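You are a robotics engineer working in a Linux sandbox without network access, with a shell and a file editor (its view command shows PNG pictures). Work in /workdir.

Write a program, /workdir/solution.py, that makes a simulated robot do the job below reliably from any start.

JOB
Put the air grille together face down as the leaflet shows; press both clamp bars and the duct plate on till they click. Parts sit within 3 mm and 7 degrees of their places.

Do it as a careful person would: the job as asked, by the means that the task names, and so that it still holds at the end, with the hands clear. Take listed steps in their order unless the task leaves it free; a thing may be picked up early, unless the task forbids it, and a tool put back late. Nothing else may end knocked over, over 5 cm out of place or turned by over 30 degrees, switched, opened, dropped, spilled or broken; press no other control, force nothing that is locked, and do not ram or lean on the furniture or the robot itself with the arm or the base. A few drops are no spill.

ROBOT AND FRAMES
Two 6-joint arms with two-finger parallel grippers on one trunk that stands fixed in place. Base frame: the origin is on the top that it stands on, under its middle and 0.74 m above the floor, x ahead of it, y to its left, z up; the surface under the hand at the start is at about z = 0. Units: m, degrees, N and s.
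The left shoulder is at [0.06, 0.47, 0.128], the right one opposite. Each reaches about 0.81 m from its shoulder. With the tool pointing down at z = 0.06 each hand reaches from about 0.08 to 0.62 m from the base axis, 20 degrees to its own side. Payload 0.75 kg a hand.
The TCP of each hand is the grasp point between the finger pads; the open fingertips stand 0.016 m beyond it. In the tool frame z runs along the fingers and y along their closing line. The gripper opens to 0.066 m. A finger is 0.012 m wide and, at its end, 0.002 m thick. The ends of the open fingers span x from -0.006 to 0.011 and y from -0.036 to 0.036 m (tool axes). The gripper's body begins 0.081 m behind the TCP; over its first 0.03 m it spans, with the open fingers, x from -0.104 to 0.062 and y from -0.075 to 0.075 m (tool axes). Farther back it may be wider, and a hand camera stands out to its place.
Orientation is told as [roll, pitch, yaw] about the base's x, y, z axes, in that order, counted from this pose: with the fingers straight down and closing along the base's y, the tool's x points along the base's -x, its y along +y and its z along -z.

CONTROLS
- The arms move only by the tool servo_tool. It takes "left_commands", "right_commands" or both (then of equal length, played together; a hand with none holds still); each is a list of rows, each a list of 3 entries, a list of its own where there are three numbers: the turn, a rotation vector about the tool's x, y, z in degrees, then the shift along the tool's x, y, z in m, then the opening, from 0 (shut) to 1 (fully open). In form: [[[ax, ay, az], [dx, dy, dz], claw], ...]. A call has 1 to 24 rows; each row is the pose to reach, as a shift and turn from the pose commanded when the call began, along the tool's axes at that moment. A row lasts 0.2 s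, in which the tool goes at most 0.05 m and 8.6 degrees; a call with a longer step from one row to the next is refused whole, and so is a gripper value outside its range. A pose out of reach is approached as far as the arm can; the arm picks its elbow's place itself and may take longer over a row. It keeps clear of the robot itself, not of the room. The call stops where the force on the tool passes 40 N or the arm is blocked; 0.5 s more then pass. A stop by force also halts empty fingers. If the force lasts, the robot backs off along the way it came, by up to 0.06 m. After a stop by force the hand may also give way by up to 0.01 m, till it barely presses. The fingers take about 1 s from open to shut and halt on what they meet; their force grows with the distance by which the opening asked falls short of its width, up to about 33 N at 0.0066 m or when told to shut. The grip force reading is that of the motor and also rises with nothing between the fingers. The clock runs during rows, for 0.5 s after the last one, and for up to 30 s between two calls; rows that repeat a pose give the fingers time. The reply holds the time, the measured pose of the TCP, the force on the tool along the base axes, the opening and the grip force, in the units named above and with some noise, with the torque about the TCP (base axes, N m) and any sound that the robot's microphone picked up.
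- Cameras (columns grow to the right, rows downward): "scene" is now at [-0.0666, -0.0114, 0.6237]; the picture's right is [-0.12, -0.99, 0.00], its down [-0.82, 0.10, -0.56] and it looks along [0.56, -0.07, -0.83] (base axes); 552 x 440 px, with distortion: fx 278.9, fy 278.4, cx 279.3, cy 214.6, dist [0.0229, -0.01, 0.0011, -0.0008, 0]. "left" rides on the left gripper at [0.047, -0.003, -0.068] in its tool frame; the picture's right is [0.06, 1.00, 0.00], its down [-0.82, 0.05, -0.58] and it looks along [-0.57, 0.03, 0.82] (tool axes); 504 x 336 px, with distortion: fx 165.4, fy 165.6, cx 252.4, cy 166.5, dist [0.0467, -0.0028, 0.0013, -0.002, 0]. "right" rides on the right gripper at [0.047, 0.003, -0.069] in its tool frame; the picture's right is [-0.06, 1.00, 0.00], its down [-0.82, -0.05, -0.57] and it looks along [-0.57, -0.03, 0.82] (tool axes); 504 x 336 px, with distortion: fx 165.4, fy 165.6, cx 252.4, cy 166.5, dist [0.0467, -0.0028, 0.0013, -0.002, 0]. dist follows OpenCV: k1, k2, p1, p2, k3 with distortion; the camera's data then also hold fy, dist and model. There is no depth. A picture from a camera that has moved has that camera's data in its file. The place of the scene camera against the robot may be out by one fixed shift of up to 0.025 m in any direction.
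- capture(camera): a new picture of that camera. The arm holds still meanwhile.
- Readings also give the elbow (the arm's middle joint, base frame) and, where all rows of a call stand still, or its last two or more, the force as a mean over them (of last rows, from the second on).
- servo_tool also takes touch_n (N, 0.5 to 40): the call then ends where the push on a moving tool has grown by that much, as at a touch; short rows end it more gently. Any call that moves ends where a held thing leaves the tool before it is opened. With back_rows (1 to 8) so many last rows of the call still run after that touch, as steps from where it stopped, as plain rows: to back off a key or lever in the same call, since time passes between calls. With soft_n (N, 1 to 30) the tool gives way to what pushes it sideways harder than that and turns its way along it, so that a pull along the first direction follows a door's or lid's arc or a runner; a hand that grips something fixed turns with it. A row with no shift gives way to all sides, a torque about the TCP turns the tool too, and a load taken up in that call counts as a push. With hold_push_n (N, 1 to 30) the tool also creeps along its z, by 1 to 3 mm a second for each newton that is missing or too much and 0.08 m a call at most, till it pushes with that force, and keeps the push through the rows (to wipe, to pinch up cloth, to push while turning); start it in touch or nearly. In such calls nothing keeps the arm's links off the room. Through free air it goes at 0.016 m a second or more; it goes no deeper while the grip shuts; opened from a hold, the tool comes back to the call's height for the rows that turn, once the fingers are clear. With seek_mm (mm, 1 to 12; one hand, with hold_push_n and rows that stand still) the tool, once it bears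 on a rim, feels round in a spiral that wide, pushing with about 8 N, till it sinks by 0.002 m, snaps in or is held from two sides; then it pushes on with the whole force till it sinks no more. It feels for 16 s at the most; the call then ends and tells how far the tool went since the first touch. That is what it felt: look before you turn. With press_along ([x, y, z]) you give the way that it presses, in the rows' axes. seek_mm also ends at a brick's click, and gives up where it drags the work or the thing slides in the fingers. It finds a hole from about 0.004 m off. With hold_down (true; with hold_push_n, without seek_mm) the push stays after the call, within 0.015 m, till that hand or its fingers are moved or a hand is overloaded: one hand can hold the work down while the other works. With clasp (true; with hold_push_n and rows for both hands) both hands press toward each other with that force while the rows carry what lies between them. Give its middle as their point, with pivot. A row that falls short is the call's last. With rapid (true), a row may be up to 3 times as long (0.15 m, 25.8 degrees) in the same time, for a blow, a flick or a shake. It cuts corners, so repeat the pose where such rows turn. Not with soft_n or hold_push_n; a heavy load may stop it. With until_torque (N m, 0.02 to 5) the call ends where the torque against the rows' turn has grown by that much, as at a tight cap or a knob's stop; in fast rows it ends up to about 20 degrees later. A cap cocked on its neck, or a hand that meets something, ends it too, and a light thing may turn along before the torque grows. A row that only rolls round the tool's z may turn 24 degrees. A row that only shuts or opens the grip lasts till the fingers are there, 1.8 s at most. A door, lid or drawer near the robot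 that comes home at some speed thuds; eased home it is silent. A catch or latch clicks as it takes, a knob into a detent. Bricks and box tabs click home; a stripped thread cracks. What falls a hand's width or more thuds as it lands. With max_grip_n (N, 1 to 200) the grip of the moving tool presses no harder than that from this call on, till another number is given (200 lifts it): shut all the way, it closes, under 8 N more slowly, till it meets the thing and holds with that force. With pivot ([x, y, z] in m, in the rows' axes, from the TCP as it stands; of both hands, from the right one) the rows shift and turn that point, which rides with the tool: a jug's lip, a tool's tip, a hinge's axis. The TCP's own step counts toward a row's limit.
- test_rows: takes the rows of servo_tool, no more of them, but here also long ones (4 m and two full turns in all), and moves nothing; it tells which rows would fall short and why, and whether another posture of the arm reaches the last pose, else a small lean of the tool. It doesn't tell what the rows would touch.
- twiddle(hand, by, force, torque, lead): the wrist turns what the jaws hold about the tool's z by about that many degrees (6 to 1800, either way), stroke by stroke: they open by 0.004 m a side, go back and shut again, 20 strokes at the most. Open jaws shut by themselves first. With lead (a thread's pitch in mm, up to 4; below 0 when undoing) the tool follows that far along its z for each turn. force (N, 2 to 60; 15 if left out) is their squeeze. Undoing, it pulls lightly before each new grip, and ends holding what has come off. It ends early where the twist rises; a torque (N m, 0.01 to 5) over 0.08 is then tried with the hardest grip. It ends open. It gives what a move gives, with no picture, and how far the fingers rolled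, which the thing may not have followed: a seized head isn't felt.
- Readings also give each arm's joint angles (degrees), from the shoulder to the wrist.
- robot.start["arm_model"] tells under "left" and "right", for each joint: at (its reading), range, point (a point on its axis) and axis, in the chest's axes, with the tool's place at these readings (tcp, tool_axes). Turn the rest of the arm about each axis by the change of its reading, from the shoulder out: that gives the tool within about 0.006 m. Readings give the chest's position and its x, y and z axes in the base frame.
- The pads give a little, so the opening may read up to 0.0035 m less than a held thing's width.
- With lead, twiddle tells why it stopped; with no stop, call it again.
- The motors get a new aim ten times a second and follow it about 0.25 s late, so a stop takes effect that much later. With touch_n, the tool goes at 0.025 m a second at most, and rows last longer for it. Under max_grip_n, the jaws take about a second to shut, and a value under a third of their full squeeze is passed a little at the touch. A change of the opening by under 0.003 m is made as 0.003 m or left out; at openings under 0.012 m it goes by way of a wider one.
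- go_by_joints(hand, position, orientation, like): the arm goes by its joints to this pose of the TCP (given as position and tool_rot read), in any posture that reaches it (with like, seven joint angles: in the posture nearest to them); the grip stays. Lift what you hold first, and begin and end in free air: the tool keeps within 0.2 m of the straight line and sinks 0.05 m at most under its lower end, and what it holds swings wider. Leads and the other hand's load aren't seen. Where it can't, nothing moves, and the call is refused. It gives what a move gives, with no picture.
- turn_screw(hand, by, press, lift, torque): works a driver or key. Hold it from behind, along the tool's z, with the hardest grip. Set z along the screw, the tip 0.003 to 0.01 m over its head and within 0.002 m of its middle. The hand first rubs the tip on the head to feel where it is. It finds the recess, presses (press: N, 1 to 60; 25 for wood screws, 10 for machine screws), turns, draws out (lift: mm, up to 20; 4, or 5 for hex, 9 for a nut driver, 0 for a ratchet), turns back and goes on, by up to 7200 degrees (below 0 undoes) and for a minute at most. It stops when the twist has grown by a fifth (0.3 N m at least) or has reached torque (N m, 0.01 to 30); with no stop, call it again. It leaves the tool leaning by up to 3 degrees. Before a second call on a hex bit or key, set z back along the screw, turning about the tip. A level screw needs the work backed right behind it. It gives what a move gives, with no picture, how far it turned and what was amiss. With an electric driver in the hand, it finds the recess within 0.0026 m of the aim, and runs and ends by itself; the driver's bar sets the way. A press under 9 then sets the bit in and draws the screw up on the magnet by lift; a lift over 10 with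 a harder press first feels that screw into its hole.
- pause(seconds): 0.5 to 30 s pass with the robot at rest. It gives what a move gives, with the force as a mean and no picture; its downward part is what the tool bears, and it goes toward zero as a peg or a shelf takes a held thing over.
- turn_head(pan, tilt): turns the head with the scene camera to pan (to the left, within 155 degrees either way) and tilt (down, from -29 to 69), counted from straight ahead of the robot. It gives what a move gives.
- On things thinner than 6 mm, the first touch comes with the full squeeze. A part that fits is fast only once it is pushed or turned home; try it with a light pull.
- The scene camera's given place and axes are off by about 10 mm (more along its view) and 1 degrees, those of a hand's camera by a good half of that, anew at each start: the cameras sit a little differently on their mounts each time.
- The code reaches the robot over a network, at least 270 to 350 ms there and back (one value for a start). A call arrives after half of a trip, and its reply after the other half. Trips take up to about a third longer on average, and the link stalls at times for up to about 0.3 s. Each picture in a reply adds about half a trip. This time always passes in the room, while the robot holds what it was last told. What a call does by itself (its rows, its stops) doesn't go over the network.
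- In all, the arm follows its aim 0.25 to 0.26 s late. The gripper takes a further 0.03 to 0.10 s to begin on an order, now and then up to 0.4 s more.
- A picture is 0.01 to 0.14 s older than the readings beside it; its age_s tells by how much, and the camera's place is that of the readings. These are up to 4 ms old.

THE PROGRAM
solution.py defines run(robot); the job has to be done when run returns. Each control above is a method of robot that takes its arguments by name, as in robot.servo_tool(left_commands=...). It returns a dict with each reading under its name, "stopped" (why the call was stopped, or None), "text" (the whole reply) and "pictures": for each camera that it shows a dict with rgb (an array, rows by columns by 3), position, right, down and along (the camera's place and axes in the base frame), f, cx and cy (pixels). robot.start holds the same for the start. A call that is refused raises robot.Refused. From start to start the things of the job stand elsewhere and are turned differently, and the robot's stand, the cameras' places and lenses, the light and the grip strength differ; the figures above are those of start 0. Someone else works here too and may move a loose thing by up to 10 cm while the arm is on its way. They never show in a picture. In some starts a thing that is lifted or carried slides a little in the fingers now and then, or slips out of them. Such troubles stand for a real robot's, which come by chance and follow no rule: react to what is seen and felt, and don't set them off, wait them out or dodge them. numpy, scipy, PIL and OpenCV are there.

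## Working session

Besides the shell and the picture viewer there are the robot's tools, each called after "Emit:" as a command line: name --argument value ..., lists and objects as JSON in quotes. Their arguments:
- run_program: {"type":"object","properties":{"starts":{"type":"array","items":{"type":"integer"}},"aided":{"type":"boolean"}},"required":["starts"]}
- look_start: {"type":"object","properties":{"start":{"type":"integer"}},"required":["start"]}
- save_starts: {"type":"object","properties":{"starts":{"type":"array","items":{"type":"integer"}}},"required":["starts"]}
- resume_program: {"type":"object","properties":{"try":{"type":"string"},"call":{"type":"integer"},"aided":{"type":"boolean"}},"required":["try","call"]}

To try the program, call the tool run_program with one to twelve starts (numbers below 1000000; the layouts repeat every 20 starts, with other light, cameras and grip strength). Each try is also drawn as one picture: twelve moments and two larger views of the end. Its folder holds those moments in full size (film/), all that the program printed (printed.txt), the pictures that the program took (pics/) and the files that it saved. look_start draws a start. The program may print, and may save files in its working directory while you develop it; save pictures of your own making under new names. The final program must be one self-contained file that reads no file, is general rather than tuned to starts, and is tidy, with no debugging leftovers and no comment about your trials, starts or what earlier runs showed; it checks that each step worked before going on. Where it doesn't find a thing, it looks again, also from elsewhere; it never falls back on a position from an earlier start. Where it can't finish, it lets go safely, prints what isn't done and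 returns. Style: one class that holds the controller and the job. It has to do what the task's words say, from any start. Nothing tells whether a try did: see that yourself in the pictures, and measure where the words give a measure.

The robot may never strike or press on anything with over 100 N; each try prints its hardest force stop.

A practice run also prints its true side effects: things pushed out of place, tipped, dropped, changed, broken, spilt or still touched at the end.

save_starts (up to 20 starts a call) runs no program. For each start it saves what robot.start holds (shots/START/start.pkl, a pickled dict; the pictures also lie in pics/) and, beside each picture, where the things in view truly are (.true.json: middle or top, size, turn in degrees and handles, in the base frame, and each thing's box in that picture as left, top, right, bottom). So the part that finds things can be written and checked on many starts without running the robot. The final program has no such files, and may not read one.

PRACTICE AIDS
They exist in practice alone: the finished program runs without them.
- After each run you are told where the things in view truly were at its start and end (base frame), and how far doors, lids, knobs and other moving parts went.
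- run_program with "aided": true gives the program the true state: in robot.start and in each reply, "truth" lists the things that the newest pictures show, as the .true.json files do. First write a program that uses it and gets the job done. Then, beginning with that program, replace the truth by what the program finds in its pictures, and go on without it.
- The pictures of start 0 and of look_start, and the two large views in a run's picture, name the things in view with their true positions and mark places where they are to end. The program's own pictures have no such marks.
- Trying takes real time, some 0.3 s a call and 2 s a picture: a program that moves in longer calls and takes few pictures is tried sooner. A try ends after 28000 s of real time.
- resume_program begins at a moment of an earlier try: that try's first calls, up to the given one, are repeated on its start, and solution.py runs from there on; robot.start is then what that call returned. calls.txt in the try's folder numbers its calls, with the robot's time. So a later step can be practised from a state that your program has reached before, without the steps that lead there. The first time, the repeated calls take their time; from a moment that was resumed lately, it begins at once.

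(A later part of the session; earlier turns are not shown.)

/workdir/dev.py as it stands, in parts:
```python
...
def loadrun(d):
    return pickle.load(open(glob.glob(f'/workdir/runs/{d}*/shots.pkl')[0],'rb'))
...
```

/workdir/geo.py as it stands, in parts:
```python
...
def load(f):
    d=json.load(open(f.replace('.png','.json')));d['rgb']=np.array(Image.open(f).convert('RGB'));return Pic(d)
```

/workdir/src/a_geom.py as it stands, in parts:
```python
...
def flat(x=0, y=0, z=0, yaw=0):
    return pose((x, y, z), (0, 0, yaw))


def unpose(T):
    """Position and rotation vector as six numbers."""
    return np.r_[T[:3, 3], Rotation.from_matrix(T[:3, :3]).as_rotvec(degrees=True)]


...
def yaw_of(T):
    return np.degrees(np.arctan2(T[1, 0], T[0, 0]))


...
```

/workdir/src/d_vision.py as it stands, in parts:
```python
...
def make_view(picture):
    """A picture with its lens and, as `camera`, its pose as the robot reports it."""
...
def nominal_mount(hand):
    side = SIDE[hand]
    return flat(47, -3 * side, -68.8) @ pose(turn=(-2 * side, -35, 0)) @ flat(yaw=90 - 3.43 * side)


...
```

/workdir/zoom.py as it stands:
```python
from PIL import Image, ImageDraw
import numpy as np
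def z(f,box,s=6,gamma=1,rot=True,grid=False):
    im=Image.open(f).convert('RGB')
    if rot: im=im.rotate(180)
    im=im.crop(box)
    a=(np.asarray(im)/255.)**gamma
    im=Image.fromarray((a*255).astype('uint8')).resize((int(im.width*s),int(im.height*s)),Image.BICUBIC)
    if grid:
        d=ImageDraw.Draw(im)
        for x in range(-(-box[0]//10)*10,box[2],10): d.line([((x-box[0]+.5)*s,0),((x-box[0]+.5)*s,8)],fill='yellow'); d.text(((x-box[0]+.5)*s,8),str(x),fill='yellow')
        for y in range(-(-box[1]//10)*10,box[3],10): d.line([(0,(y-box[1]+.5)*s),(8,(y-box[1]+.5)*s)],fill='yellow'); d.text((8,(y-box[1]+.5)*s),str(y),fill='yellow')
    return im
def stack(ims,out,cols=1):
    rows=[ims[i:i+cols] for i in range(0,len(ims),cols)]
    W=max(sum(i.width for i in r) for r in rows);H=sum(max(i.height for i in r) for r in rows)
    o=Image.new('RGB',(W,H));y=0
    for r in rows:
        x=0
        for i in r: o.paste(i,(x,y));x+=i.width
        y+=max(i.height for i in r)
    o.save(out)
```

```bash
cd /workdir && ls runs | tail -20; cat runs/014_start9*/dev.txt | tail -90; python lay.py | head -80; cat shots/0/pics/*scene*.true.json | head -c 3500
```

```text
002_start17
003_start0
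004_start0
005_start0
006_start0
007_start0
008_start1
008_start18
008_start2
008_start4
008_start8
009_start1
009_start8
010_start2
011_start2
012_start2
013_start2
014_start2
014_start3
014_start9
   MEASURE [ 0.1 -0.6  3.7 -0.5 -0.  -0. ] truth [ 0. -1.  3.] yaw 0 tilt 1 F [-1.0, -3.1, -3.3]
  look 83 right #300 t=561.2 real=294
   held sc 0.67 seen 728 d [ 0.1  0.3 -0.1 -0.1 -0.7 -0.1] tot [-0.1 -0.   0.4 -0.1 -0.1 -0. ] spr [0.1 0.1 0.1]
  look 84 left #301 t=561.2 real=294
   search frame 10 sc 0.74 seen 534 d [-0.1 -0.4 -1.1  0.1 -0.3  0.1] []
   search filter cassette 15 sc 0.81 seen 486 d [ 1.3 -1.   0.7 -0.2  0.1  0.2] []
   MEASURE [ 1.1 -0.5  1.7 -0.  -0.4  0.1] truth [ 0. -0.  1.] yaw 0 tilt 0 F [-0.4, -2.7, 1.3]
  grip 36 -> 35.6 #302 0.1
  look 85 right #305 t=568.2 real=297
   search frame 12 sc 0.91 seen 366 d [-0.5 -0.1  1.   0.3  0.   0.1] []
   search filter cassette 6 sc 0.72 seen 831 d [ 1.1  0.3 -0.4  0.1 -0.  -0. ] []
   CHECK filter cassette [ 1.1  0.3 -0.4  0.1 -0.  -0. ] truth [ 0. -0.  0.] yaw 0 tilt 0
  look 86 left #307 t=571.5 real=299
   search frame 25 sc 0.78 seen 298 d [ -2.6 -35.8  -5.9   0.2  -0.1  -0.8] []
   search duct plate 400 sc 0.66 seen 307 d [  -7.5 -319.2   -2.3   -0.3    0.2   -6.6] [0.41, 0.29]
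PLAN duct plate [ 0.  0. 36.] lean 0 at [ 342.5 -319.2    9.     0.     0.    -6.6]
  look 87 right #309 t=582.8 real=309
   search duct plate 20 sc 0.78 seen 608 d [ 2.1  3.1  2.   0.2 -0.1  1. ] []
PLAN duct plate [ 0.  0. 36.] lean 0 at [ 344.9 -316.4   11.     0.2   -0.1   -5.5]
  look 88 right #311 t=586.3 real=311
   search duct plate 6 sc 0.72 seen 522 d [-0.3 -0.1 -0.2 -0.1 -0.2 -0.4] []
  grip 0 -> 1.8 #316 33.2
  look 89 right #319 t=601.9 real=317
   held sc 0.51 seen 358 d [-1.2 -1.1 -0.   0.2  0.4 -3.1] tot [-1.2 -1.1 -0.   0.2  0.4 -3.1] spr [0.1 0.1 0.1]
  look 90 left #320 t=601.9 real=318
   search frame 10 sc 0.76 seen 383 d [ 0.3  0.1  0.4 -0.  -0.  -0.1] []
   search duct plate 15 sc 0.62 seen 275 d [32.7  1.3 -5.5 -1.2  0.9 -3.6] [0.54]
   MEASURE [28.2 -4.4 17.  -1.4  1.6 -6.3] truth [31.1 -6.5 16. ] yaw -4 tilt 1 F [-0.8, -1.4, -2.0]
  look 91 right #326 t=612.1 real=326
   held sc 0.61 seen 329 d [-0.4 -0.5 -0.3 -1.1  0.8  0.1] tot [-1.6 -1.6 -0.3 -0.8  1.3 -3. ] spr [0.1 0.1 0.1]
  look 92 left #327 t=612.1 real=326
   search frame 10 sc 0.77 seen 233 d [-0.1 -0.2 -0.1 -0.1  0.1  0. ] []
   search duct plate 15 sc 0.66 seen 293 d [ 1.3 -2.4 -0.1  1.1 -0.5  2.6] []
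   MEASURE [ 1.9 -3.1  9.8 -0.   0.3  2.7] truth [ 3.1 -3.9  9. ] yaw 3 tilt 0 F [2.3, 7.0, 0.8]
  look 93 right #333 t=622.1 real=333
   held sc 0.62 seen 328 d [ 0.2 -0.2  0.2  0.  -0.3 -0.3] tot [-1.4 -1.8 -0.1 -0.8  0.9 -3.3] spr [0.1 0.1 0.1]
  look 94 left #334 t=622.1 real=333
   search frame 10 sc 0.76 seen 228 d [-0.1 -0.1  0.  -0.   0.   0. ] []
   search duct plate 15 sc 0.62 seen 282 d [-0.  -1.8 -0.7 -0.4  0.2  0.1] []
   MEASURE [-0.5 -2.   9.  -0.4 -0.2 -0.4] truth [ 0. -2.  9.] yaw 0 tilt 1 F [0.5, 2.9, -1.8]
  look 95 right #340 t=631.9 real=338
   held sc 0.62 seen 326 d [ 0.1  0.1  0.1 -0.1 -0.2  0.2] tot [-1.3 -1.7 -0.  -0.9  0.7 -3.1] spr [0.1 0.1 0.1]
  look 96 left #341 t=631.9 real=339
   search frame 10 sc 0.76 seen 228 d [-0.5  0.2  0.2  0.   0.1 -0.1] []
   search duct plate 15 sc 0.63 seen 286 d [ 0.5  1.6  0.3  0.3 -0.1 -0.1] []
   MEASURE [-1.  -0.8 10.6 -0.2  0.  -0.1] truth [ 0. -1. 10.] yaw 0 tilt 1 F [-0.9, -5.6, -3.2]
  look 97 right #347 t=641.4 real=343
   held sc 0.63 seen 326 d [-0.  0.  0.  0.  0. -0.] tot [-1.3 -1.7 -0.  -0.9  0.7 -3.1] spr [0.1 0.1 0.1]
  look 98 left #348 t=641.4 real=344
   search frame 10 sc 0.75 seen 228 d [-0.  -0.2 -0.1 -0.   0.   0. ] []
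   search duct plate 15 sc 0.64 seen 283 d [ 0.4 -0.7 -0.1 -0.  -0.2 -0.1] []
   MEASURE [-0.5 -0.9 10.5 -0.1 -0.  -0.2] truth [ 0. -1. 10.] yaw 0 tilt 1 F [1.2, 3.8, -0.1]
  look 99 right #350 t=645.0 real=346
   held sc 0.63 seen 326 d [-0.1  0.2 -0.1  0.2  0.2  0. ] tot [-1.4 -1.5 -0.1 -0.7  0.9 -3.1] spr [0.1 0.1 0.1]
  look 100 left #351 t=645.0 real=347
   search frame 10 sc 0.75 seen 229 d [0.3 0.3 0.6 0.1 0.  0.1] []
   search duct plate 15 sc 0.62 seen 296 d [-0.2  0.2 -0.2  0.1 -0.   0.1] []
   MEASURE [-1.3 -0.4  2.6  0.   0.3 -0.1] truth [ 0. -1.  2.] yaw 0 tilt 0 F [-0.5, 0.0, -1.9]
  look 101 right #353 t=648.2 real=349
   held sc 0.63 seen 328 d [-0.1 -0.1 -0.1 -0.   0.2 -0. ] tot [-1.5 -1.6 -0.2 -0.7  1.1 -3.1] spr [0.1 0.1 0.1]
  look 102 left #354 t=648.2 real=350
   search frame 10 sc 0.75 seen 230 d [ 0.   0.2  0.   0.1  0.  -0. ] []
   search duct plate 15 sc 0.61 seen 285 d [ 1.1 -0.6 -0.5 -0.1 -0.3 -0.1] []
   MEASURE [ 0.2 -0.5  1.2  0.1  0.1 -0.2] truth [ 0. -0.  1.] yaw 0 tilt 0 F [-1.9, -4.4, 0.6]
  #358 servo_tool !! None ['heard: snap'] {'hold_push_n': 22}
  pressed [ 0.2  1.6 -1.3] [-2.7, -8.0, 21.8]
  #359 servo_tool !! stopped in row 1 (right hand): the force on the tool passed its limit at 40 N (the readings are from after the stop); the commanded pose is now the measured one ['stops so far: 1, the hardest at 40 N', 'stopped in row 1 (right hand): the force on the tool passed its limit at 40 N (the readings are from after the stop); the commanded pose is now the measured one'] {}
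Traceback (most recent call last):
  File "solution.py", line 987, in run
    try: Debug(Spy(robot)).run()
         ~~~~~~~~~~~~~~~~~~~~~^^
  File "solution.py", line 908, in run
    self.place(kind.hand, part)
    ~~~~~~~~~~^^^^^^^^^^^^^^^^^
  File "solution.py", line 879, in place
    self.grip(hand, kind.loose)
    ~~~~~~~~~^^^^^^^^^^^^^^^^^^
  File "solution.py", line 983, in grip
    super().grip(hand, opening); say(f'  grip {opening} -> {s.arms[hand].width:.1f} #{s.robot.n}', s.reply[hand + '_finger_force'])
    ~~~~~~~~~~~~^^^^^^^^^^^^^^^
  File "solution.py", line 673, in grip
    self.send(hand, [arm.aim] * 3)
    ~~~~~~~~~^^^^^^^^^^^^^^^^^^^^^
  File "solution.py", line 634, in send
    expect(not self.reply['stopped'], self.reply['stopped'])
    ~~~~~~^^^^^^^^^^^^^^^^^^^^^^^^^^^^^^^^^^^^^^^^^^^^^^^^^^
  File "solution.py", line 578, in expect
    raise RuntimeError(trouble)
RuntimeError: stopped in row 1 (right hand): the force on the tool passed its limit at 40 N (the readings are from after the stop); the commanded pose is now the measured one

0 F [0.335 0.02 ] -84.0 L0.527 R0.562 slat 0.528 bar 0.561 | slat0 [0.225, 0.27] -90.0 r0.235 bars (0.427 0.270 y0 t0 r0.42) (0.459 0.270 y0 t0 r0.45) sh (0.537 0.302 y-70 t0 r0.51) cas (0.237 -0.291 y123 t0 r0.25) pl (0.485 -0.225 y-90 t0 r0.49)
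1 F [0.37 0.02] 2.0 L0.546 R0.580 slat 0.582 bar 0.549 | slat0 [0.219, 0.288] -95.0 r0.218 bars (0.420 0.270 y-5 t0 r0.41) (0.468 0.136 y-95 t180 r0.53) sh (0.523 0.301 y2 t0 r0.49) cas (0.250 -0.293 y-179 t0 r0.26) pl (0.485 -0.225 y-90 t0 r0.49)
2 F [0.29  0.009] -78.0 L0.515 R0.531 slat 0.503 bar 0.557 | slat0 [0.168, 0.27] -86.0 r0.199 bars (0.370 0.283 y4 t0 r0.36) (0.402 0.285 y4 t0 r0.39) sh (0.459 0.289 y-86 t0 r0.44) cas (0.247 -0.250 y-89 t0 r0.29) pl (0.442 -0.247 y-89 t0 r0.44)
3 F [0.295 0.017] 2.0 L0.510 R0.541 slat 0.553 bar 0.505 | slat0 [0.225, 0.27] -90.0 r0.235 bars (0.427 0.270 y0 t0 r0.42) (0.459 0.270 y0 t0 r0.45) sh (0.569 0.324 y94 t13 r0.53) cas (0.227 -0.236 y-75 t0 r0.29) pl (0.487 -0.222 y-90 t0 r0.49)
4 F [ 0.292 -0.018] -83.0 L0.540 R0.508 slat 0.532 bar 0.579 | slat0 [0.166, 0.238] -89.0 r0.225 bars (0.368 0.241 y1 t0 r0.38) (0.400 0.241 y1 t0 r0.41) sh (0.481 0.264 y-170 t0 r0.47) cas (0.198 -0.260 y-23 t0 r0.25) pl (0.435 -0.275 y-90 t0 r0.42)
5 F [ 0.285 -0.029] -90.0 L0.547 R0.495 slat 0.546 bar 0.582 | slat0 [0.171, 0.216] -89.0 r0.247 bars (0.373 0.221 y1 t0 r0.40) (0.405 0.222 y1 t0 r0.42) sh (0.469 0.320 y67 t0 r0.44) cas (0.240 -0.275 y-90 t0 r0.27) pl (0.435 -0.275 y-90 t0 r0.42)
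6 F [ 0.38  -0.033] -170.0 L0.596 R0.542 slat 0.641 bar 0.588 | slat0 [0.22, 0.218] -88.0 r0.271 bars (0.422 0.224 y2 t0 r0.44) (0.454 0.225 y2 t0 r0.46) sh (0.560 0.296 y132 t14 r0.53) cas (0.227 -0.291 y175 t0 r0.24) pl (0.485 -0.275 y-90 t0 r0.47)
7 F [0.312 0.051] -100.0 L0.489 R0.579 slat 0.508 bar 0.508 | slat0 [0.225, 0.32] -90.0 r0.202 bars (0.427 0.320 y0 t0 r0.40) (0.459 0.320 y0 t0 r0.43) sh (0.571 0.345 y129 t12 r0.53) cas (0.269 -0.188 y-100 t0 r0.35) pl (0.494 -0.206 y-89 t0 r0.51)
8 F [ 0.288 -0.016] 88.0 L0.537 R0.508 slat 0.539 bar 0.569 | slat0 [0.167, 0.275] -97.0 r0.194 bars (0.368 0.249 y-7 t0 r0.38) (0.427 0.311 y-12 t0 r0.40) sh (0.504 0.282 y100 t0 r0.48) cas (0.190 -0.254 y-75 t0 r0.25) pl (0.435 -0.275 y-90 t0 r0.42)
9 F [0.217 0.023] -91.0 L0.474 R0.517 slat 0.469 bar 0.511 | slat0 [0.113, 0.258] -85.0 r0.187 bars (0.315 0.275 y5 t0 r0.32) (0.422 0.200 y161 t0 r0.45) sh (0.429 0.351 y-89 t0 r0.39) cas (0.140 -0.187 y171 t0 r0.29) pl (0.356 -0.321 y-96 t0 r0.33)
10 F [ 0.289 -0.035] -94.0 L0.554 R0.492 slat 0.558 bar 0.585 | slat0 [0.175, 0.22] -90.0 r0.246 bars (0.375 0.176 y179 t0 r0.43) (0.452 0.121 y-14 t0 r0.52) sh (0.475 0.280 y-14 t0 r0.46) cas (0.180 -0.299 y139 t0 r0.21) pl (0.434 -0.285 y-91 t0 r0.42)
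11 F [0.33  0.011] -92.0 L0.533 R0.552 slat 0.541 bar 0.560 | slat0 [0.22, 0.27] -90.0 r0.231 bars (0.422 0.269 y0 t0 r0.41) (0.454 0.269 y0 t0 r0.44) sh (0.564 0.340 y-174 t13 r0.52) cas (0.222 -0.303 y-97 t0 r0.23) pl (0.487 -0.274 y-90 t0 r0.47)
12 F [ 0.314 -0.014] -84.0 L0.547 R0.522 slat 0.542 bar 0.583 | slat0 [0.221, 0.246] -93.0 r0.250 bars (0.423 0.256 y-7 t0 r0.42) (0.454 0.235 y-3 t0 r0.46) sh (0.548 0.252 y160 t0 r0.53) cas (0.223 -0.299 y-108 t0 r0.24) pl (0.446 -0.363 y-86 t0 r0.40)
13 F [0.305 0.013] 84.0 L0.519 R0.542 slat 0.529 bar 0.544 | slat0 [0.225, 0.27] -90.0 r0.235 bars (0.427 0.270 y0 t0 r0.42) (0.459 0.270 y0 t0 r0.45) sh (0.541 0.338 y-169 t0 r0.50) cas (0.230 -0.310 y-150 t0 r0.23) pl (0.480 -0.336 y172 t0 r0.44)
14 F [0.321 0.007] -176.0 L0.531 R0.544 slat 0.574 bar 0.526 | slat0 [0.225, 0.27] -90.0 r0.235 bars (0.427 0.270 y0 t0 r0.42) (0.456 0.257 y0 t0 r0.45) sh (0.525 0.361 y21 t0 r0.48) cas (0.290 -0.225 y-90 t0 r0.34) pl (0.485 -0.225 y-90 t0 r0.49)
15 F [0.34 0.02] -90.0 L0.530 R0.564 slat 0.538 bar 0.558 | slat0 [0.22, 0.27] -90.0 r0.231 bars (0.422 0.270 y0 t0 r0.41) (0.454 0.270 y0 t0 r0.44) sh (0.568 0.308 y-179 t12 r0.53) cas (0.224 -0.291 y-37 t0 r0.24) pl (0.514 -0.322 y-5 t3 r0.48)
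16 F [0.327 0.02 ] -94.0 L0.523 R0.558 slat 0.535 bar 0.548 | slat0 [0.218, 0.277] -85.0 r0.225 bars (0.419 0.293 y5 t0 r0.40) (0.451 0.296 y5 t0 r0.43) sh (0.539 0.388 y1 t10 r0.49) cas (0.221 -0.286 y147 t0 r0.24) pl (0.485 -0.225 y-90 t0 r0.49)
17 F [0.336 0.116] -82.0 L0.449 R0.648 slat 0.455 bar 0.479 | slat0 [0.218, 0.37] -88.0 r0.172 bars (0.420 0.377 y2 t0 r0.37) (0.452 0.378 y2 t0 r0.40) sh (0.510 0.380 y-88 t0 r0.46) cas (0.221 -0.214 y90 t0 r0.30) pl (0.485 -0.147 y-90 t0 r0.53)
18 F [ 0.329 -0.045] -98.0 L0.581 R0.503 slat 0.593 bar 0.605 | slat0 [0.225, 0.22] -90.0 r0.273 bars (0.427 0.220 y0 t0 r0.44) (0.459 0.220 y0 t0 r0.47) sh (0.524 0.186 y-5 t0 r0.54) cas (0.292 -0.297 y-90 t0 r0.29) pl (0.487 -0.297 y-90 t0 r0.46)
19 F [0.376 0.025] 174.0 L0.546 R0.587 slat 0.573 bar 0.557 | slat0 [0.223, 0.3] -89.0 r0.213 bars (0.425 0.303 y1 t0 r0.40) (0.457 0.304 y1 t0 r0.43) sh (0.515 0.305 y-89 t0 r0.48) cas (0.233 -0.239 y114 t0 r0.29) pl (0.490 -0.316 y-110 t0 r0.46)
{'at': [24.07, 3.43, 0.0, 87.43, 0.05, 90.34, 23.85], 'range': [[-175.0, 175.0], [-104.0, 70.0], [0.0, 0.0], [2.0, 178.0], [-175.0, 175.0], [-105.0, 126.0], [-175.0, 175.0]], 'point': [[0.06, 0.47, -0.048], [0.06, 0.47, 0.0], [0.06, 0.47, 0.0], [0.1307, 0.4384, 0.2959], [0.3132, 0.3569, 0.2929], [0.4045, 0.3161, 0.2914], [0.4025, 0.3169, 0.1867]], 'axis': [[0.0, 0.0, -1.0], [0.4079, 0.913, 0.0], [0.0, 0.0, 0.0], [0.4079, 0.913, 0.0], [-0.9129, 0.4078, 0.0151], [0.4079, 0.913, -0.0009], [0.0195, -0.0077, 0.9998]], 'slides': [False, False, False, False, False, False, False], 'tcp': [0.4007, 0.3176, 0.0917], 'tool_axes': [[-0.9998, 0.0031, 0.0188], [0.0032, 1.0, 0.0077], [-0.0187, 0.0077, -0.9998]]}
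0 [ 46.8  -2.4 -68.7] [-0.574  0.035  0.819] 165.4 252.4 166.5 [ 48.   2. -69.] [-0.573 -0.034  0.819] 165.4 252.4 166.5
1 [ 46.8  -2.8 -68.5] [-0.574  0.034  0.818] 165.4 252.4 166.5 [ 48.3   2.8 -69. ] [-0.573 -0.035  0.819] 165.4 252.4 166.5
2 [ 47.   -2.9 -68.6] [-0.574  0.035  0.818] 165.4 252.4 166.5 [ 47.7   3.4 -68.9] [-0.574 -0.034  0.818] 165.4 252.4 166.5
3 [ 47.1  -3.1 -69. ] [-0.573  0.033  0.819] 165.4 252.4 166.5 [ 47.2   4.1 -69.2] [-0.573 -0.035  0.819] 165.4 252.4 166.5
4 [ 47.2  -3.2 -68.8] [-0.574  0.035  0.818] 165.4 252.4 166.5 [ 47.    3.8 -69.1] [-0.574 -0.035  0.818] 165.4 252.4 166.5
5 [ 47.4  -2.8 -68.8] [-0.573  0.034  0.819] 165.4 252.4 166.5 [ 46.1   1.7 -69. ] [-0.572 -0.034  0.819] 165.4 252.4 166.5
6 [ 46.9  -2.7 -68.4] [-0.576  0.034  0.817] 165.4 252.4 166.5 [ 48.4   2.4 -69.2] [-0.575 -0.035  0.818] 165.4 252.4 166.5
7 [ 47.3  -2.4 -68.9] [-0.573  0.034  0.819] 165.4 252.4 166.5 [ 46.3   2.3 -69.2] [-0.574 -0.035  0.818] 165.4 252.4 166.5
8 [ 46.8  -2.5 -68.5] [-0.573  0.035  0.819] 165.4 252.4 166.5 [ 46.9   1.9 -68.8] [-0.573 -0.033  0.819] 165.4 252.4 166.5
9 [ 46.9  -2.5 -68.7] [-0.575  0.034  0.818] 165.4 252.4 166.5 [ 47.4   1.9 -69.3] [-0.576 -0.035  0.817] 165.4 252.4 166.5
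10 [ 46.7  -3.2 -68.8] [-0.573  0.035  0.819] 165.4 252.4 166.5 [ 48.1   3.  -69.2] [-0.574 -0.033  0.818] 165.4 252.4 166.5
11 [ 46.7  -3.1 -68.5] [-0.574  0.036  0.818] 165.4 252.4 166.5 [ 47.8   3.7 -69.2] [-0.574 -0.033  0.818] 165.4 252.4 166.5
12 [ 47.3  -2.8 -68.4] [-0.574  0.034  0.818] 165.4 252.4 166.5 [ 45.9   2.5 -69.3] [-0.574 -0.035  0.818] 165.4 252.4 166.5
13 [ 47.1  -2.7 -68.8] [-0.573  0.034  0.819] 165.4 252.4 166.5 [ 46.7   1.7 -69.2] [-0.573 -0.034  0.819] 165.4 252.4 166.5
14 [ 47.4  -2.5 -68.5] [-0.575  0.033  0.818] 165.4 252.4 166.5 [ 46.4   2.2 -69. ] [-0.575 -0.035  0.818] 165.4 252.4 166.5
15 [ 47.   -3.1 -68.7] [-0.573  0.035  0.819] 165.4 252.4 166.5 [ 46.8   3.7 -69.1] [-0.573 -0.034  0.819] 165.4 252.4 166.5
16 [ 46.8  -3.2 -68.6] [-0.574  0.034  0.818] 165.4 252.4 166.5 [ 47.7   3.7 -69. ] [-0.575 -0.035  0.818] 165.4 252.4 166.5
17 [ 46.9  -3.4 -68.8] [-0.575  0.035  0.818] 165.4 252.4 166.5 [ 47.3   3.9 -69.1] [-0.574 -0.034  0.818] 165.4 252.4 166.5
18 [ 47.1  -2.5 -68.6] [-0.575  0.034  0.818] 165.4 252.4 166.5 [ 47.3   1.8 -69.2] [-0.575 -0.035  0.818] 165.4 252.4 166.5
19 [ 46.8  -3.1 -68.7] [-0.573  0.036  0.818] 165.4 252.4 166.5 [ 47.8   3.6 -69. ] [-0.573 -0.034  0.819] 165.4 252.4 166.5
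{"time_s": 0.0, "things": [{"name": "grille frame", "centre": [0.335, 0.02, 0.022], "size": [0.21, 0.21, 0.044], "yaw": -84.0, "tilt": 0, "foot_top_z": [0.0, 0.044], "box": [203, 182, 298, 269]}, {"name": "grille slat", "centre": [0.225, 0.27, 0.019], "size": [0.158, 0.003, 0.02], "yaw": -90.0, "tilt": 0, "foot_top_z": [0.009, 0.029], "box": [98, 266, 176, 279]}, {"name": "grille slat", "centre": [0.253, 0.27, 0.019], "size": [0.158, 0.003, 0.02], "yaw": -90.0, "tilt": 0, "foot_top_z": [0.009, 0.029], "box": [101, 255, 177, 268]}, {"name": "grille slat", "centre": [0.281, 0.27, 0.019], "size": [0.158, 0.003, 0.02], "yaw": -90.0, "tilt": 0, "foot_top_z": [0.009, 0.029], "box": [104, 244, 177, 256]}, {"name": "grille slat", "centre": [0.309, 0.27, 0.019], "size": [0.158, 0.003, 0.02], "yaw": -90.0, "tilt": 0, "foot_top_z": [0.009, 0.029], "box": [107, 233, 178, 246]}, {"name": "grille slat", "centre": [0.337, 0.27, 0.019], "size": [0.158, 0.003, 0.02], "yaw": -90.0, "tilt": 0, "foot_top_z": [0.009, 0.029], "box": [109, 224, 179, 236]}, {"name": "grille slat", "centre": [0.365, 0.27, 0.019], "size": [0.158, 0.003, 0.02], "yaw": -90.0, "tilt": 0, "foot_top_z": [0.009, 0.029], "box": [112, 215, 180, 226]}, {"name": "grille slat", "centre": [0.393, 0.27, 0.019], "size": [0.158, 0.003, 0.02], "yaw": -90.0, "tilt": 0, "foot_top_z": [0.009, 0.029], "box": [114, 206, 181, 217]}, {"name": "filter cassette", "centre": [0.237, -0.291, 0.021], "size": [0.158, 0.158, 0.024], "yaw": 123.0, "tilt": 0, "foot_top_z": [0.009, 0.033], "box": [332, 202, 427, 285]}, {"name": "draught shutter", "centre": [0.537, 0.302, 0.028], "size": [0.072, 0.072, 0.038], "yaw": -70.0, "tilt": 0, "foot_top_z": [0.009, 0.047], "box": [128, 160, 157, 183]}, {"name": "clamp bar", "centre": [0.427, 0.27, 0.014],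 "size": [0.012, 0.159, 0.01], "yaw": 0.0, "tilt": 0, "foot_top_z": [0.009, 0.019], "box": [118, 196, 182, 208]}, {"name": "clamp bar", "centre": [0.459, 0.27, 0.014], "size": [0.012, 0.159, 0.01], "yaw": 0.0, "tilt": 0, "foot_top_z": [0.009, 0.019], "box": [120, 187, 182, 198]}, {"name": "duct plate", "centre": [0.485, -0.225, 0.032], "size": [0.177, 0.177, 0.046], "yaw": -90.0, "tilt": 0, "foot_top_z": [0.009, 0.055], "box": [296, 142, 368, 196]}, {"name": "grille slat board", "centre": [0.38, 0.27, 0.009], "size": [0.22, 0.36, 0.017], "yaw": -90.0, "tilt": 0, "foot_top_z": [0.0, 0.017], "box": [86, 163, 195, 293]}, {"name": "grille filter board", "centre": [0.39, -0.225, 0.005], "size": [0.21, 0.38, 0.009], "yaw": -90.0, "tilt": 0, "foot_top_z": [0.0, 0.009], "box": [288, 143, 380, 264]}, {"name": "air grille leaflet", "centre": [0.676, 0.02, 0.133], "size": [0.42, 0.193, 0.265], "yaw": -90.0, "tilt": 0, "foot_top_z": [0.0, 0.265], "box": [142, 33, 310, 163]}]}
```

View /workdir/start0/pics/000_scene.png

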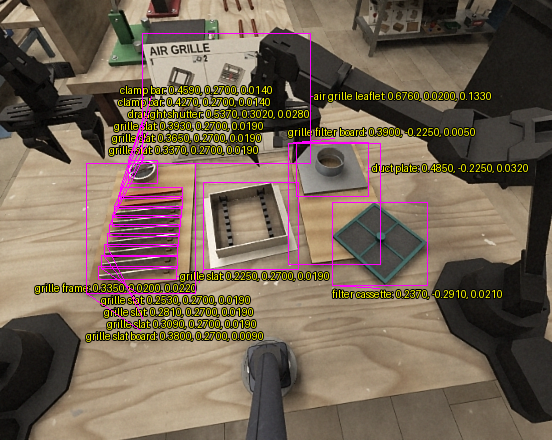

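```bash
cd /workdir && grep -h offsets runs/014_*/dev.txt; cat > t6.py <<'E'
from dev import *
for run in sys.argv[1:]:
    S=loadrun(run);print(run)
    for i,sh in enumerate(S):
        if sh['cam']=='scene' or not sh['truth']: continue
        h=sh['cam']
        for n,f,a,o in sh['fits']:
            nm={'FRAME':'grille frame','CASSETTE':'filter cassette','PLATE':'duct plate'}.get(n)
            if not nm or (i>10 and i%12): continue
            L=[t for t in sh['truth'] if t['name']==nm]
            if not L: continue
            t=L[0];W=flat(*np.array(t['centre'][:2])*1000,t['centre'][2]*1000-t['size'][2]*500,t['yaw'])
            per=globals()[n].period
            W=W@flat(yaw=per*round((yaw_of(f['world'])-yaw_of(W))/per))
            true=W@inv(f['pose'])@inv(sh['mounts'][h])
            read=make_view(sh['pic']).camera@inv(nominal_mount(h))
            print(i,h,n,'true-read',true[:3,3]-read[:3,3],unpose(true@inv(read))[3:],' true-corr',true[:3,3]-sh['tools'][h][:3,3],unpose(true@inv(sh['tools'][h]))[3:])
E
python t6.py 014_start9 014_start3 014_start2
```

```text
offsets right [ 0.   0.1  0.1 -3.4  0.4 -0.4] mount [-0.6  1.2  9.6 -0.4 -0.1  0.7]
offsets right [ 0.   0.4 -0.5 -3.3  0.7 -0.5] mount [-0.6  1.2  9.6 -0.4 -0.1  0.7]
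offsets left [ 0.  -0.5  0.1 -0.1 -1.6 -1. ] mount [11.1  1.5  2.3 -0.2  0.2  0. ]
offsets left [ 0.  -0.5  0.2 -0.  -1.6 -1.4] mount [11.1  1.5  2.3 -0.2  0.2  0. ]
offsets right [-0.  -0.3  0.7 -3.  -2.  -0.8] mount [-0.8 -1.  -8.8 -0.2 -0.   0.1]
offsets right [ 0.   0.2 -0.1 -2.9 -1.7 -0.7] mount [-0.8 -1.  -8.8 -0.2 -0.   0.1]
offsets left [-0.  -0.1  0.5 -2.1 -1.8 -2.2] mount [ 2.8  1.6 -9.6 -0.1 -0.   0.1]
offsets left [ 0.  -0.1  0.6 -2.  -2.  -2.4] mount [ 2.8  1.6 -9.6 -0.1 -0.   0.1]
offsets right [ 0.  -0.6  0.7  2.6  1.1  5.1] mount [-4.8  4.   0.3 -0.4 -0.2  0.2]
offsets right [-0.  -0.9  1.   2.7  1.2  4.7] mount [-4.8  4.   0.3 -0.4 -0.2  0.2]
offsets left [ 0.  -0.3  0.2 -0.5 -6.  -2.6] mount [ 0.4 -1.9 -5.7  0.1  0.1  0.1]
offsets left [-0.  -0.2  0.1 -0.5 -6.  -3. ] mount [ 0.4 -1.9 -5.7  0.1  0.1  0.1]
014_start9
1 right FRAME true-read [ 4.61 -9.79  0.12] [-0.62  3.57 -5.02]  true-corr [  4.82 -11.07   0.66] [-0.63  3.36 -5.12]
2 right FRAME true-read [ 2.75 -8.36  0.01] [ 0.35  3.76 -5.18]  true-corr [14.44 -8.97 -0.97] [ 0.18  0.17 -4.62]
3 right CASSETTE true-read [-0.08 -9.72 -4.8 ] [-0.73  2.19 -6.16]  true-corr [ 8.42 -3.08 -1.9 ] [-0.06 -1.19 -0.71]
4 right CASSETTE true-read [ 0.31 -7.18 -1.05] [ 0.45  4.29 -6.19]  true-corr [11.63 -4.63  1.08] [ 0.44  0.71 -0.6 ]
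5 left FRAME true-read [ -9.76 -17.36   3.85] [-5.45 -3.48 -2.03]  true-corr [ -9.39 -17.11   3.73] [-5.51 -3.71 -2.02]
6 left FRAME true-read [-14.03 -22.62   2.56] [-5.48 -1.86 -2.72]  true-corr [-21.52  -0.1    1.02] [ 0.68  0.17 -1.7 ]
12 left FRAME true-read [ -8.96 -17.61   1.05] [-5.18 -3.85 -2.25]  true-corr [-20.6   -0.32  -0.19] [-0.13 -0.3   0.55]
36 left FRAME true-read [-10.   -19.7    0.75] [-5.83 -2.68 -2.46]  true-corr [-19.47  -1.29  -0.69] [-0.39  0.25  0.41]
48 left FRAME true-read [-11.38 -20.8    1.17] [-5.83 -2.12 -2.48]  true-corr [-19.03  -1.38  -0.4 ] [-0.13  0.3   0.45]
72 left FRAME true-read [-14.03 -22.65   0.25] [-5.27 -2.53 -3.25]  true-corr [-21.11  -2.64  -0.74] [ 0.33 -0.57  0.41]
84 left FRAME true-read [-29.39 -21.29   6.49] [-3.91  0.39 -5.41]  true-corr [-20.82  -2.34   1.7 ] [-0.12  0.02  0.46]
84 left CASSETTE true-read [-29.52 -20.66   6.6 ] [-3.89  0.79 -5.52]  true-corr [-20.96  -1.71   1.81] [-0.08  0.42  0.34]
96 left FRAME true-read [-32.73 -20.47   6.24] [-3.25  1.32 -5.5 ]  true-corr [-21.61  -2.8    3.23] [-0.02  0.03  0.65]
96 left PLATE true-read [-32.06 -21.33   5.94] [-3.08  1.31 -5.36]  true-corr [-20.94  -3.66   2.93] [0.15 0.02 0.79]
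014_start3
1 right FRAME true-read [-2.78  6.55 -1.11] [ 0.59 -3.91  1.33]  true-corr [-3.1   7.62 -0.65] [ 0.54 -3.91  1.32]
2 right FRAME true-read [-0.76  3.84 -2.86] [-0.22 -3.25  1.37]  true-corr [-15.01   6.29   1.02] [0.39 0.62 1.02]
3 right CASSETTE true-read [0.9  3.28 1.31] [ 0.5  -3.73  1.6 ]  true-corr [-10.21   4.97   2.86] [ 0.31 -0.3   0.35]
4 right CASSETTE true-read [ 1.17 -2.42 -1.39] [-0.58 -3.16  1.67]  true-corr [-10.34   2.78  -0.18] [0.82 0.13 0.39]
5 left FRAME true-read [ 0.61 -4.41 -1.39] [ 0.02 -2.64 -2.81]  true-corr [ 0.97 -5.01 -1.32] [-0.03 -2.63 -2.75]
6 left FRAME true-read [-2.19 -6.28 -1.7 ] [-0.41 -3.28 -3.23]  true-corr [-10.5   -3.56  -1.35] [ 0.21 -0.83 -2.44]
12 left FRAME true-read [-1.97 -4.9  -1.68] [-1.43 -3.44 -3.22]  true-corr [-10.09  -2.76  -0.52] [-0.69 -1.07 -0.55]
24 left FRAME true-read [-0.94 -5.06 -2.82] [-0.98 -3.24 -3.23]  true-corr [-8.83 -3.25 -1.21] [-0.28 -0.83 -0.48]
36 left FRAME true-read [-0.96 -5.09 -2.42] [-0.55 -3.47 -3.55]  true-corr [-8.88 -3.72 -1.32] [ 0.06 -1.12 -0.52]
60 left FRAME true-read [-1.16 -5.31 -1.93] [-0.22 -3.02 -3.51]  true-corr [-8.4  -4.38 -0.56] [ 0.33 -0.65 -0.34]
014_start2
1 right FRAME true-read [ 1.92 -0.33 -1.5 ] [-1.92 -3.15  1.39]  true-corr [ 1.47 -0.22 -1.28] [-1.98 -3.24  1.39]
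2 right FRAME true-read [ 1.49 -3.1  -3.49] [-1.8  -2.41  2.04]  true-corr [-7.77  6.33  0.43] [0.92 0.09 1.16]
3 right CASSETTE true-read [ 4.42 -2.48  1.68] [-2.13 -2.94  1.88]  true-corr [-5.12  4.92  2.47] [-0.04 -0.31  1.17]
4 right CASSETTE true-read [ 2.14 -5.47 -1.26] [-2.48 -1.21  2.44]  true-corr [-4.85  3.77 -0.47] [0.61 0.14 0.81]
5 left FRAME true-read [-1.86 -2.22  3.98] [-1.53 -1.23 -0.14]  true-corr [-1.63 -2.4   3.76] [-1.6  -1.28 -0.03]
6 left FRAME true-read [-2.26 -4.53  4.82] [-1.85 -0.76 -0.4 ]  true-corr [-4.44  1.35  1.24] [ 0.01 -0.04 -0.12]
12 left FRAME true-read [-2.88 -5.52  4.44] [-1.76 -0.46 -0.57]  true-corr [-4.25 -0.96  0.39] [-0.04  0.36  0.87]
36 left FRAME true-read [-3.48 -4.58  3.33] [-1.7  -1.28 -0.3 ]  true-corr [-5.73 -0.5  -0.95] [-0.13 -0.14  1.1 ]
```

```bash
cd /workdir && cat > t7.py <<'E'
from dev import *
for s in range(20):
    T=json.load(open(glob.glob(f'shots/{s}/pics/*scene*.true.json')[0]))['things']
    g=lambda n:[t for t in T if t['name']==n]
    c=lambda t:(np.array(t['centre'][:2])*1000).round()
    sl=np.mean([c(t) for t in g('grille slat')],0)
    o=lambda n:(c(g(n)[0]),g(n)[0]['yaw']) if g(n) else None
    print(s,'rack',sl.round(),len(g('grille slat')),g('grille slat')[0]['yaw'],'sb',*o('grille slat board'),'fb',*o('grille filter board'),'leaf',*o('air grille leaflet'),'F',*o('grille frame'))
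E
python t7.py
```

```text
0 rack [309. 270.] 7 -90.0 sb [380. 270.] -90.0 fb [ 390. -225.] -90.0 leaf [676.  20.] -90.0 F [335.  20.] -84.0
1 rack [303. 280.] 7 -95.0 sb [374. 274.] -95.0 fb [ 390. -225.] -90.0 leaf [676.  20.] -90.0 F [370.  20.] 2.0
2 rack [252. 276.] 7 -86.0 sb [323. 280.] -86.0 fb [ 347. -249.] -89.0 leaf [628.   2.] -89.0 F [290.   9.] -78.0
3 rack [309. 270.] 7 -90.0 sb [380. 270.] -90.0 fb [ 392. -221.] -90.0 leaf [679.  23.] -90.0 F [295.  17.] 2.0
4 rack [250. 239.] 7 -89.0 sb [321. 240.] -89.0 fb [ 340. -275.] -90.0 leaf [626. -30.] -90.0 F [292. -18.] -83.0
5 rack [255. 218.] 7 -89.0 sb [326. 220.] -89.0 fb [ 340. -275.] -90.0 leaf [626. -30.] -90.0 F [285. -29.] -90.0
6 rack [304. 221.] 7 -88.0 sb [375. 223.] -88.0 fb [ 390. -275.] -90.0 leaf [676. -30.] -90.0 F [380. -33.] -170.0
7 rack [309. 320.] 7 -90.0 sb [380. 320.] -90.0 fb [ 399. -208.] -89.0 leaf [681.  42.] -89.0 F [312.  51.] -100.0
8 rack [251. 264.] 7 -97.0 sb [321. 255.] -97.0 fb [ 340. -275.] -90.0 leaf [626. -30.] -90.0 F [288. -16.] 88.0
9 rack [197. 265.] 7 -85.0 sb [268. 271.] -85.0 fb [ 290. -225.] -90.0 leaf [576.  20.] -90.0 F [217.  23.] -91.0
10 rack [259. 220.] 7 -90.0 sb [330. 220.] -90.0 fb [ 338. -284.] -91.0 leaf [628. -43.] -91.0 F [289. -35.] -94.0
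11 rack [304. 269.] 7 -90.0 sb [375. 269.] -90.0 fb [ 392. -274.] -90.0 leaf [679. -30.] -90.0 F [330.  11.] -92.0
12 rack [305. 242.] 7 -93.0 sb [376. 238.] -93.0 fb [ 390. -275.] -90.0 leaf [676. -30.] -90.0 F [314. -14.] -84.0
13 rack [309. 270.] 7 -90.0 sb [380. 270.] -90.0 fb [ 386. -237.] -91.0 leaf [675.   4.] -91.0 F [305.  13.] 84.0
14 rack [309. 270.] 7 -90.0 sb [380. 270.] -90.0 fb [ 390. -225.] -90.0 leaf [676.  20.] -90.0 F [321.   7.] -176.0
15 rack [304. 270.] 7 -90.0 sb [375. 270.] -90.0 fb [ 390. -225.] -90.0 leaf [676.  20.] -90.0 F [340.  20.] -90.0
16 rack [302. 284.] 7 -85.0 sb [373. 290.] -85.0 fb [ 390. -225.] -90.0 leaf [676.  20.] -90.0 F [327.  20.] -94.0Traceback (most recent call last):
  File "/workdir/t7.py", line 8, in <module>
    print(s,'rack',sl.round(),len(g('grille slat')),g('grille slat')[0]['yaw'],'sb',*o('grille slat board'),'fb',*o('grille filter board'),'leaf',*o('air grille leaflet'),'F',*o('grille frame'))
    ~~~~~^^^^^^^^^^^^^^^^^^^^^^^^^^^^^^^^^^^^^^^^^^^^^^^^^^^^^^^^^^^^^^^^^^^^^^^^^^^^^^^^^^^^^^^^^^^^^^^^^^^^^^^^^^^^^^^^^^^^^^^^^^^^^^^^^^^^^^^^^^^^^^^^^^^^^^^^^^^^^^^^^^^^^^^^^^^^^^^^^^^^^^^^^
TypeError: Value after * must be an iterable, not NoneType
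```

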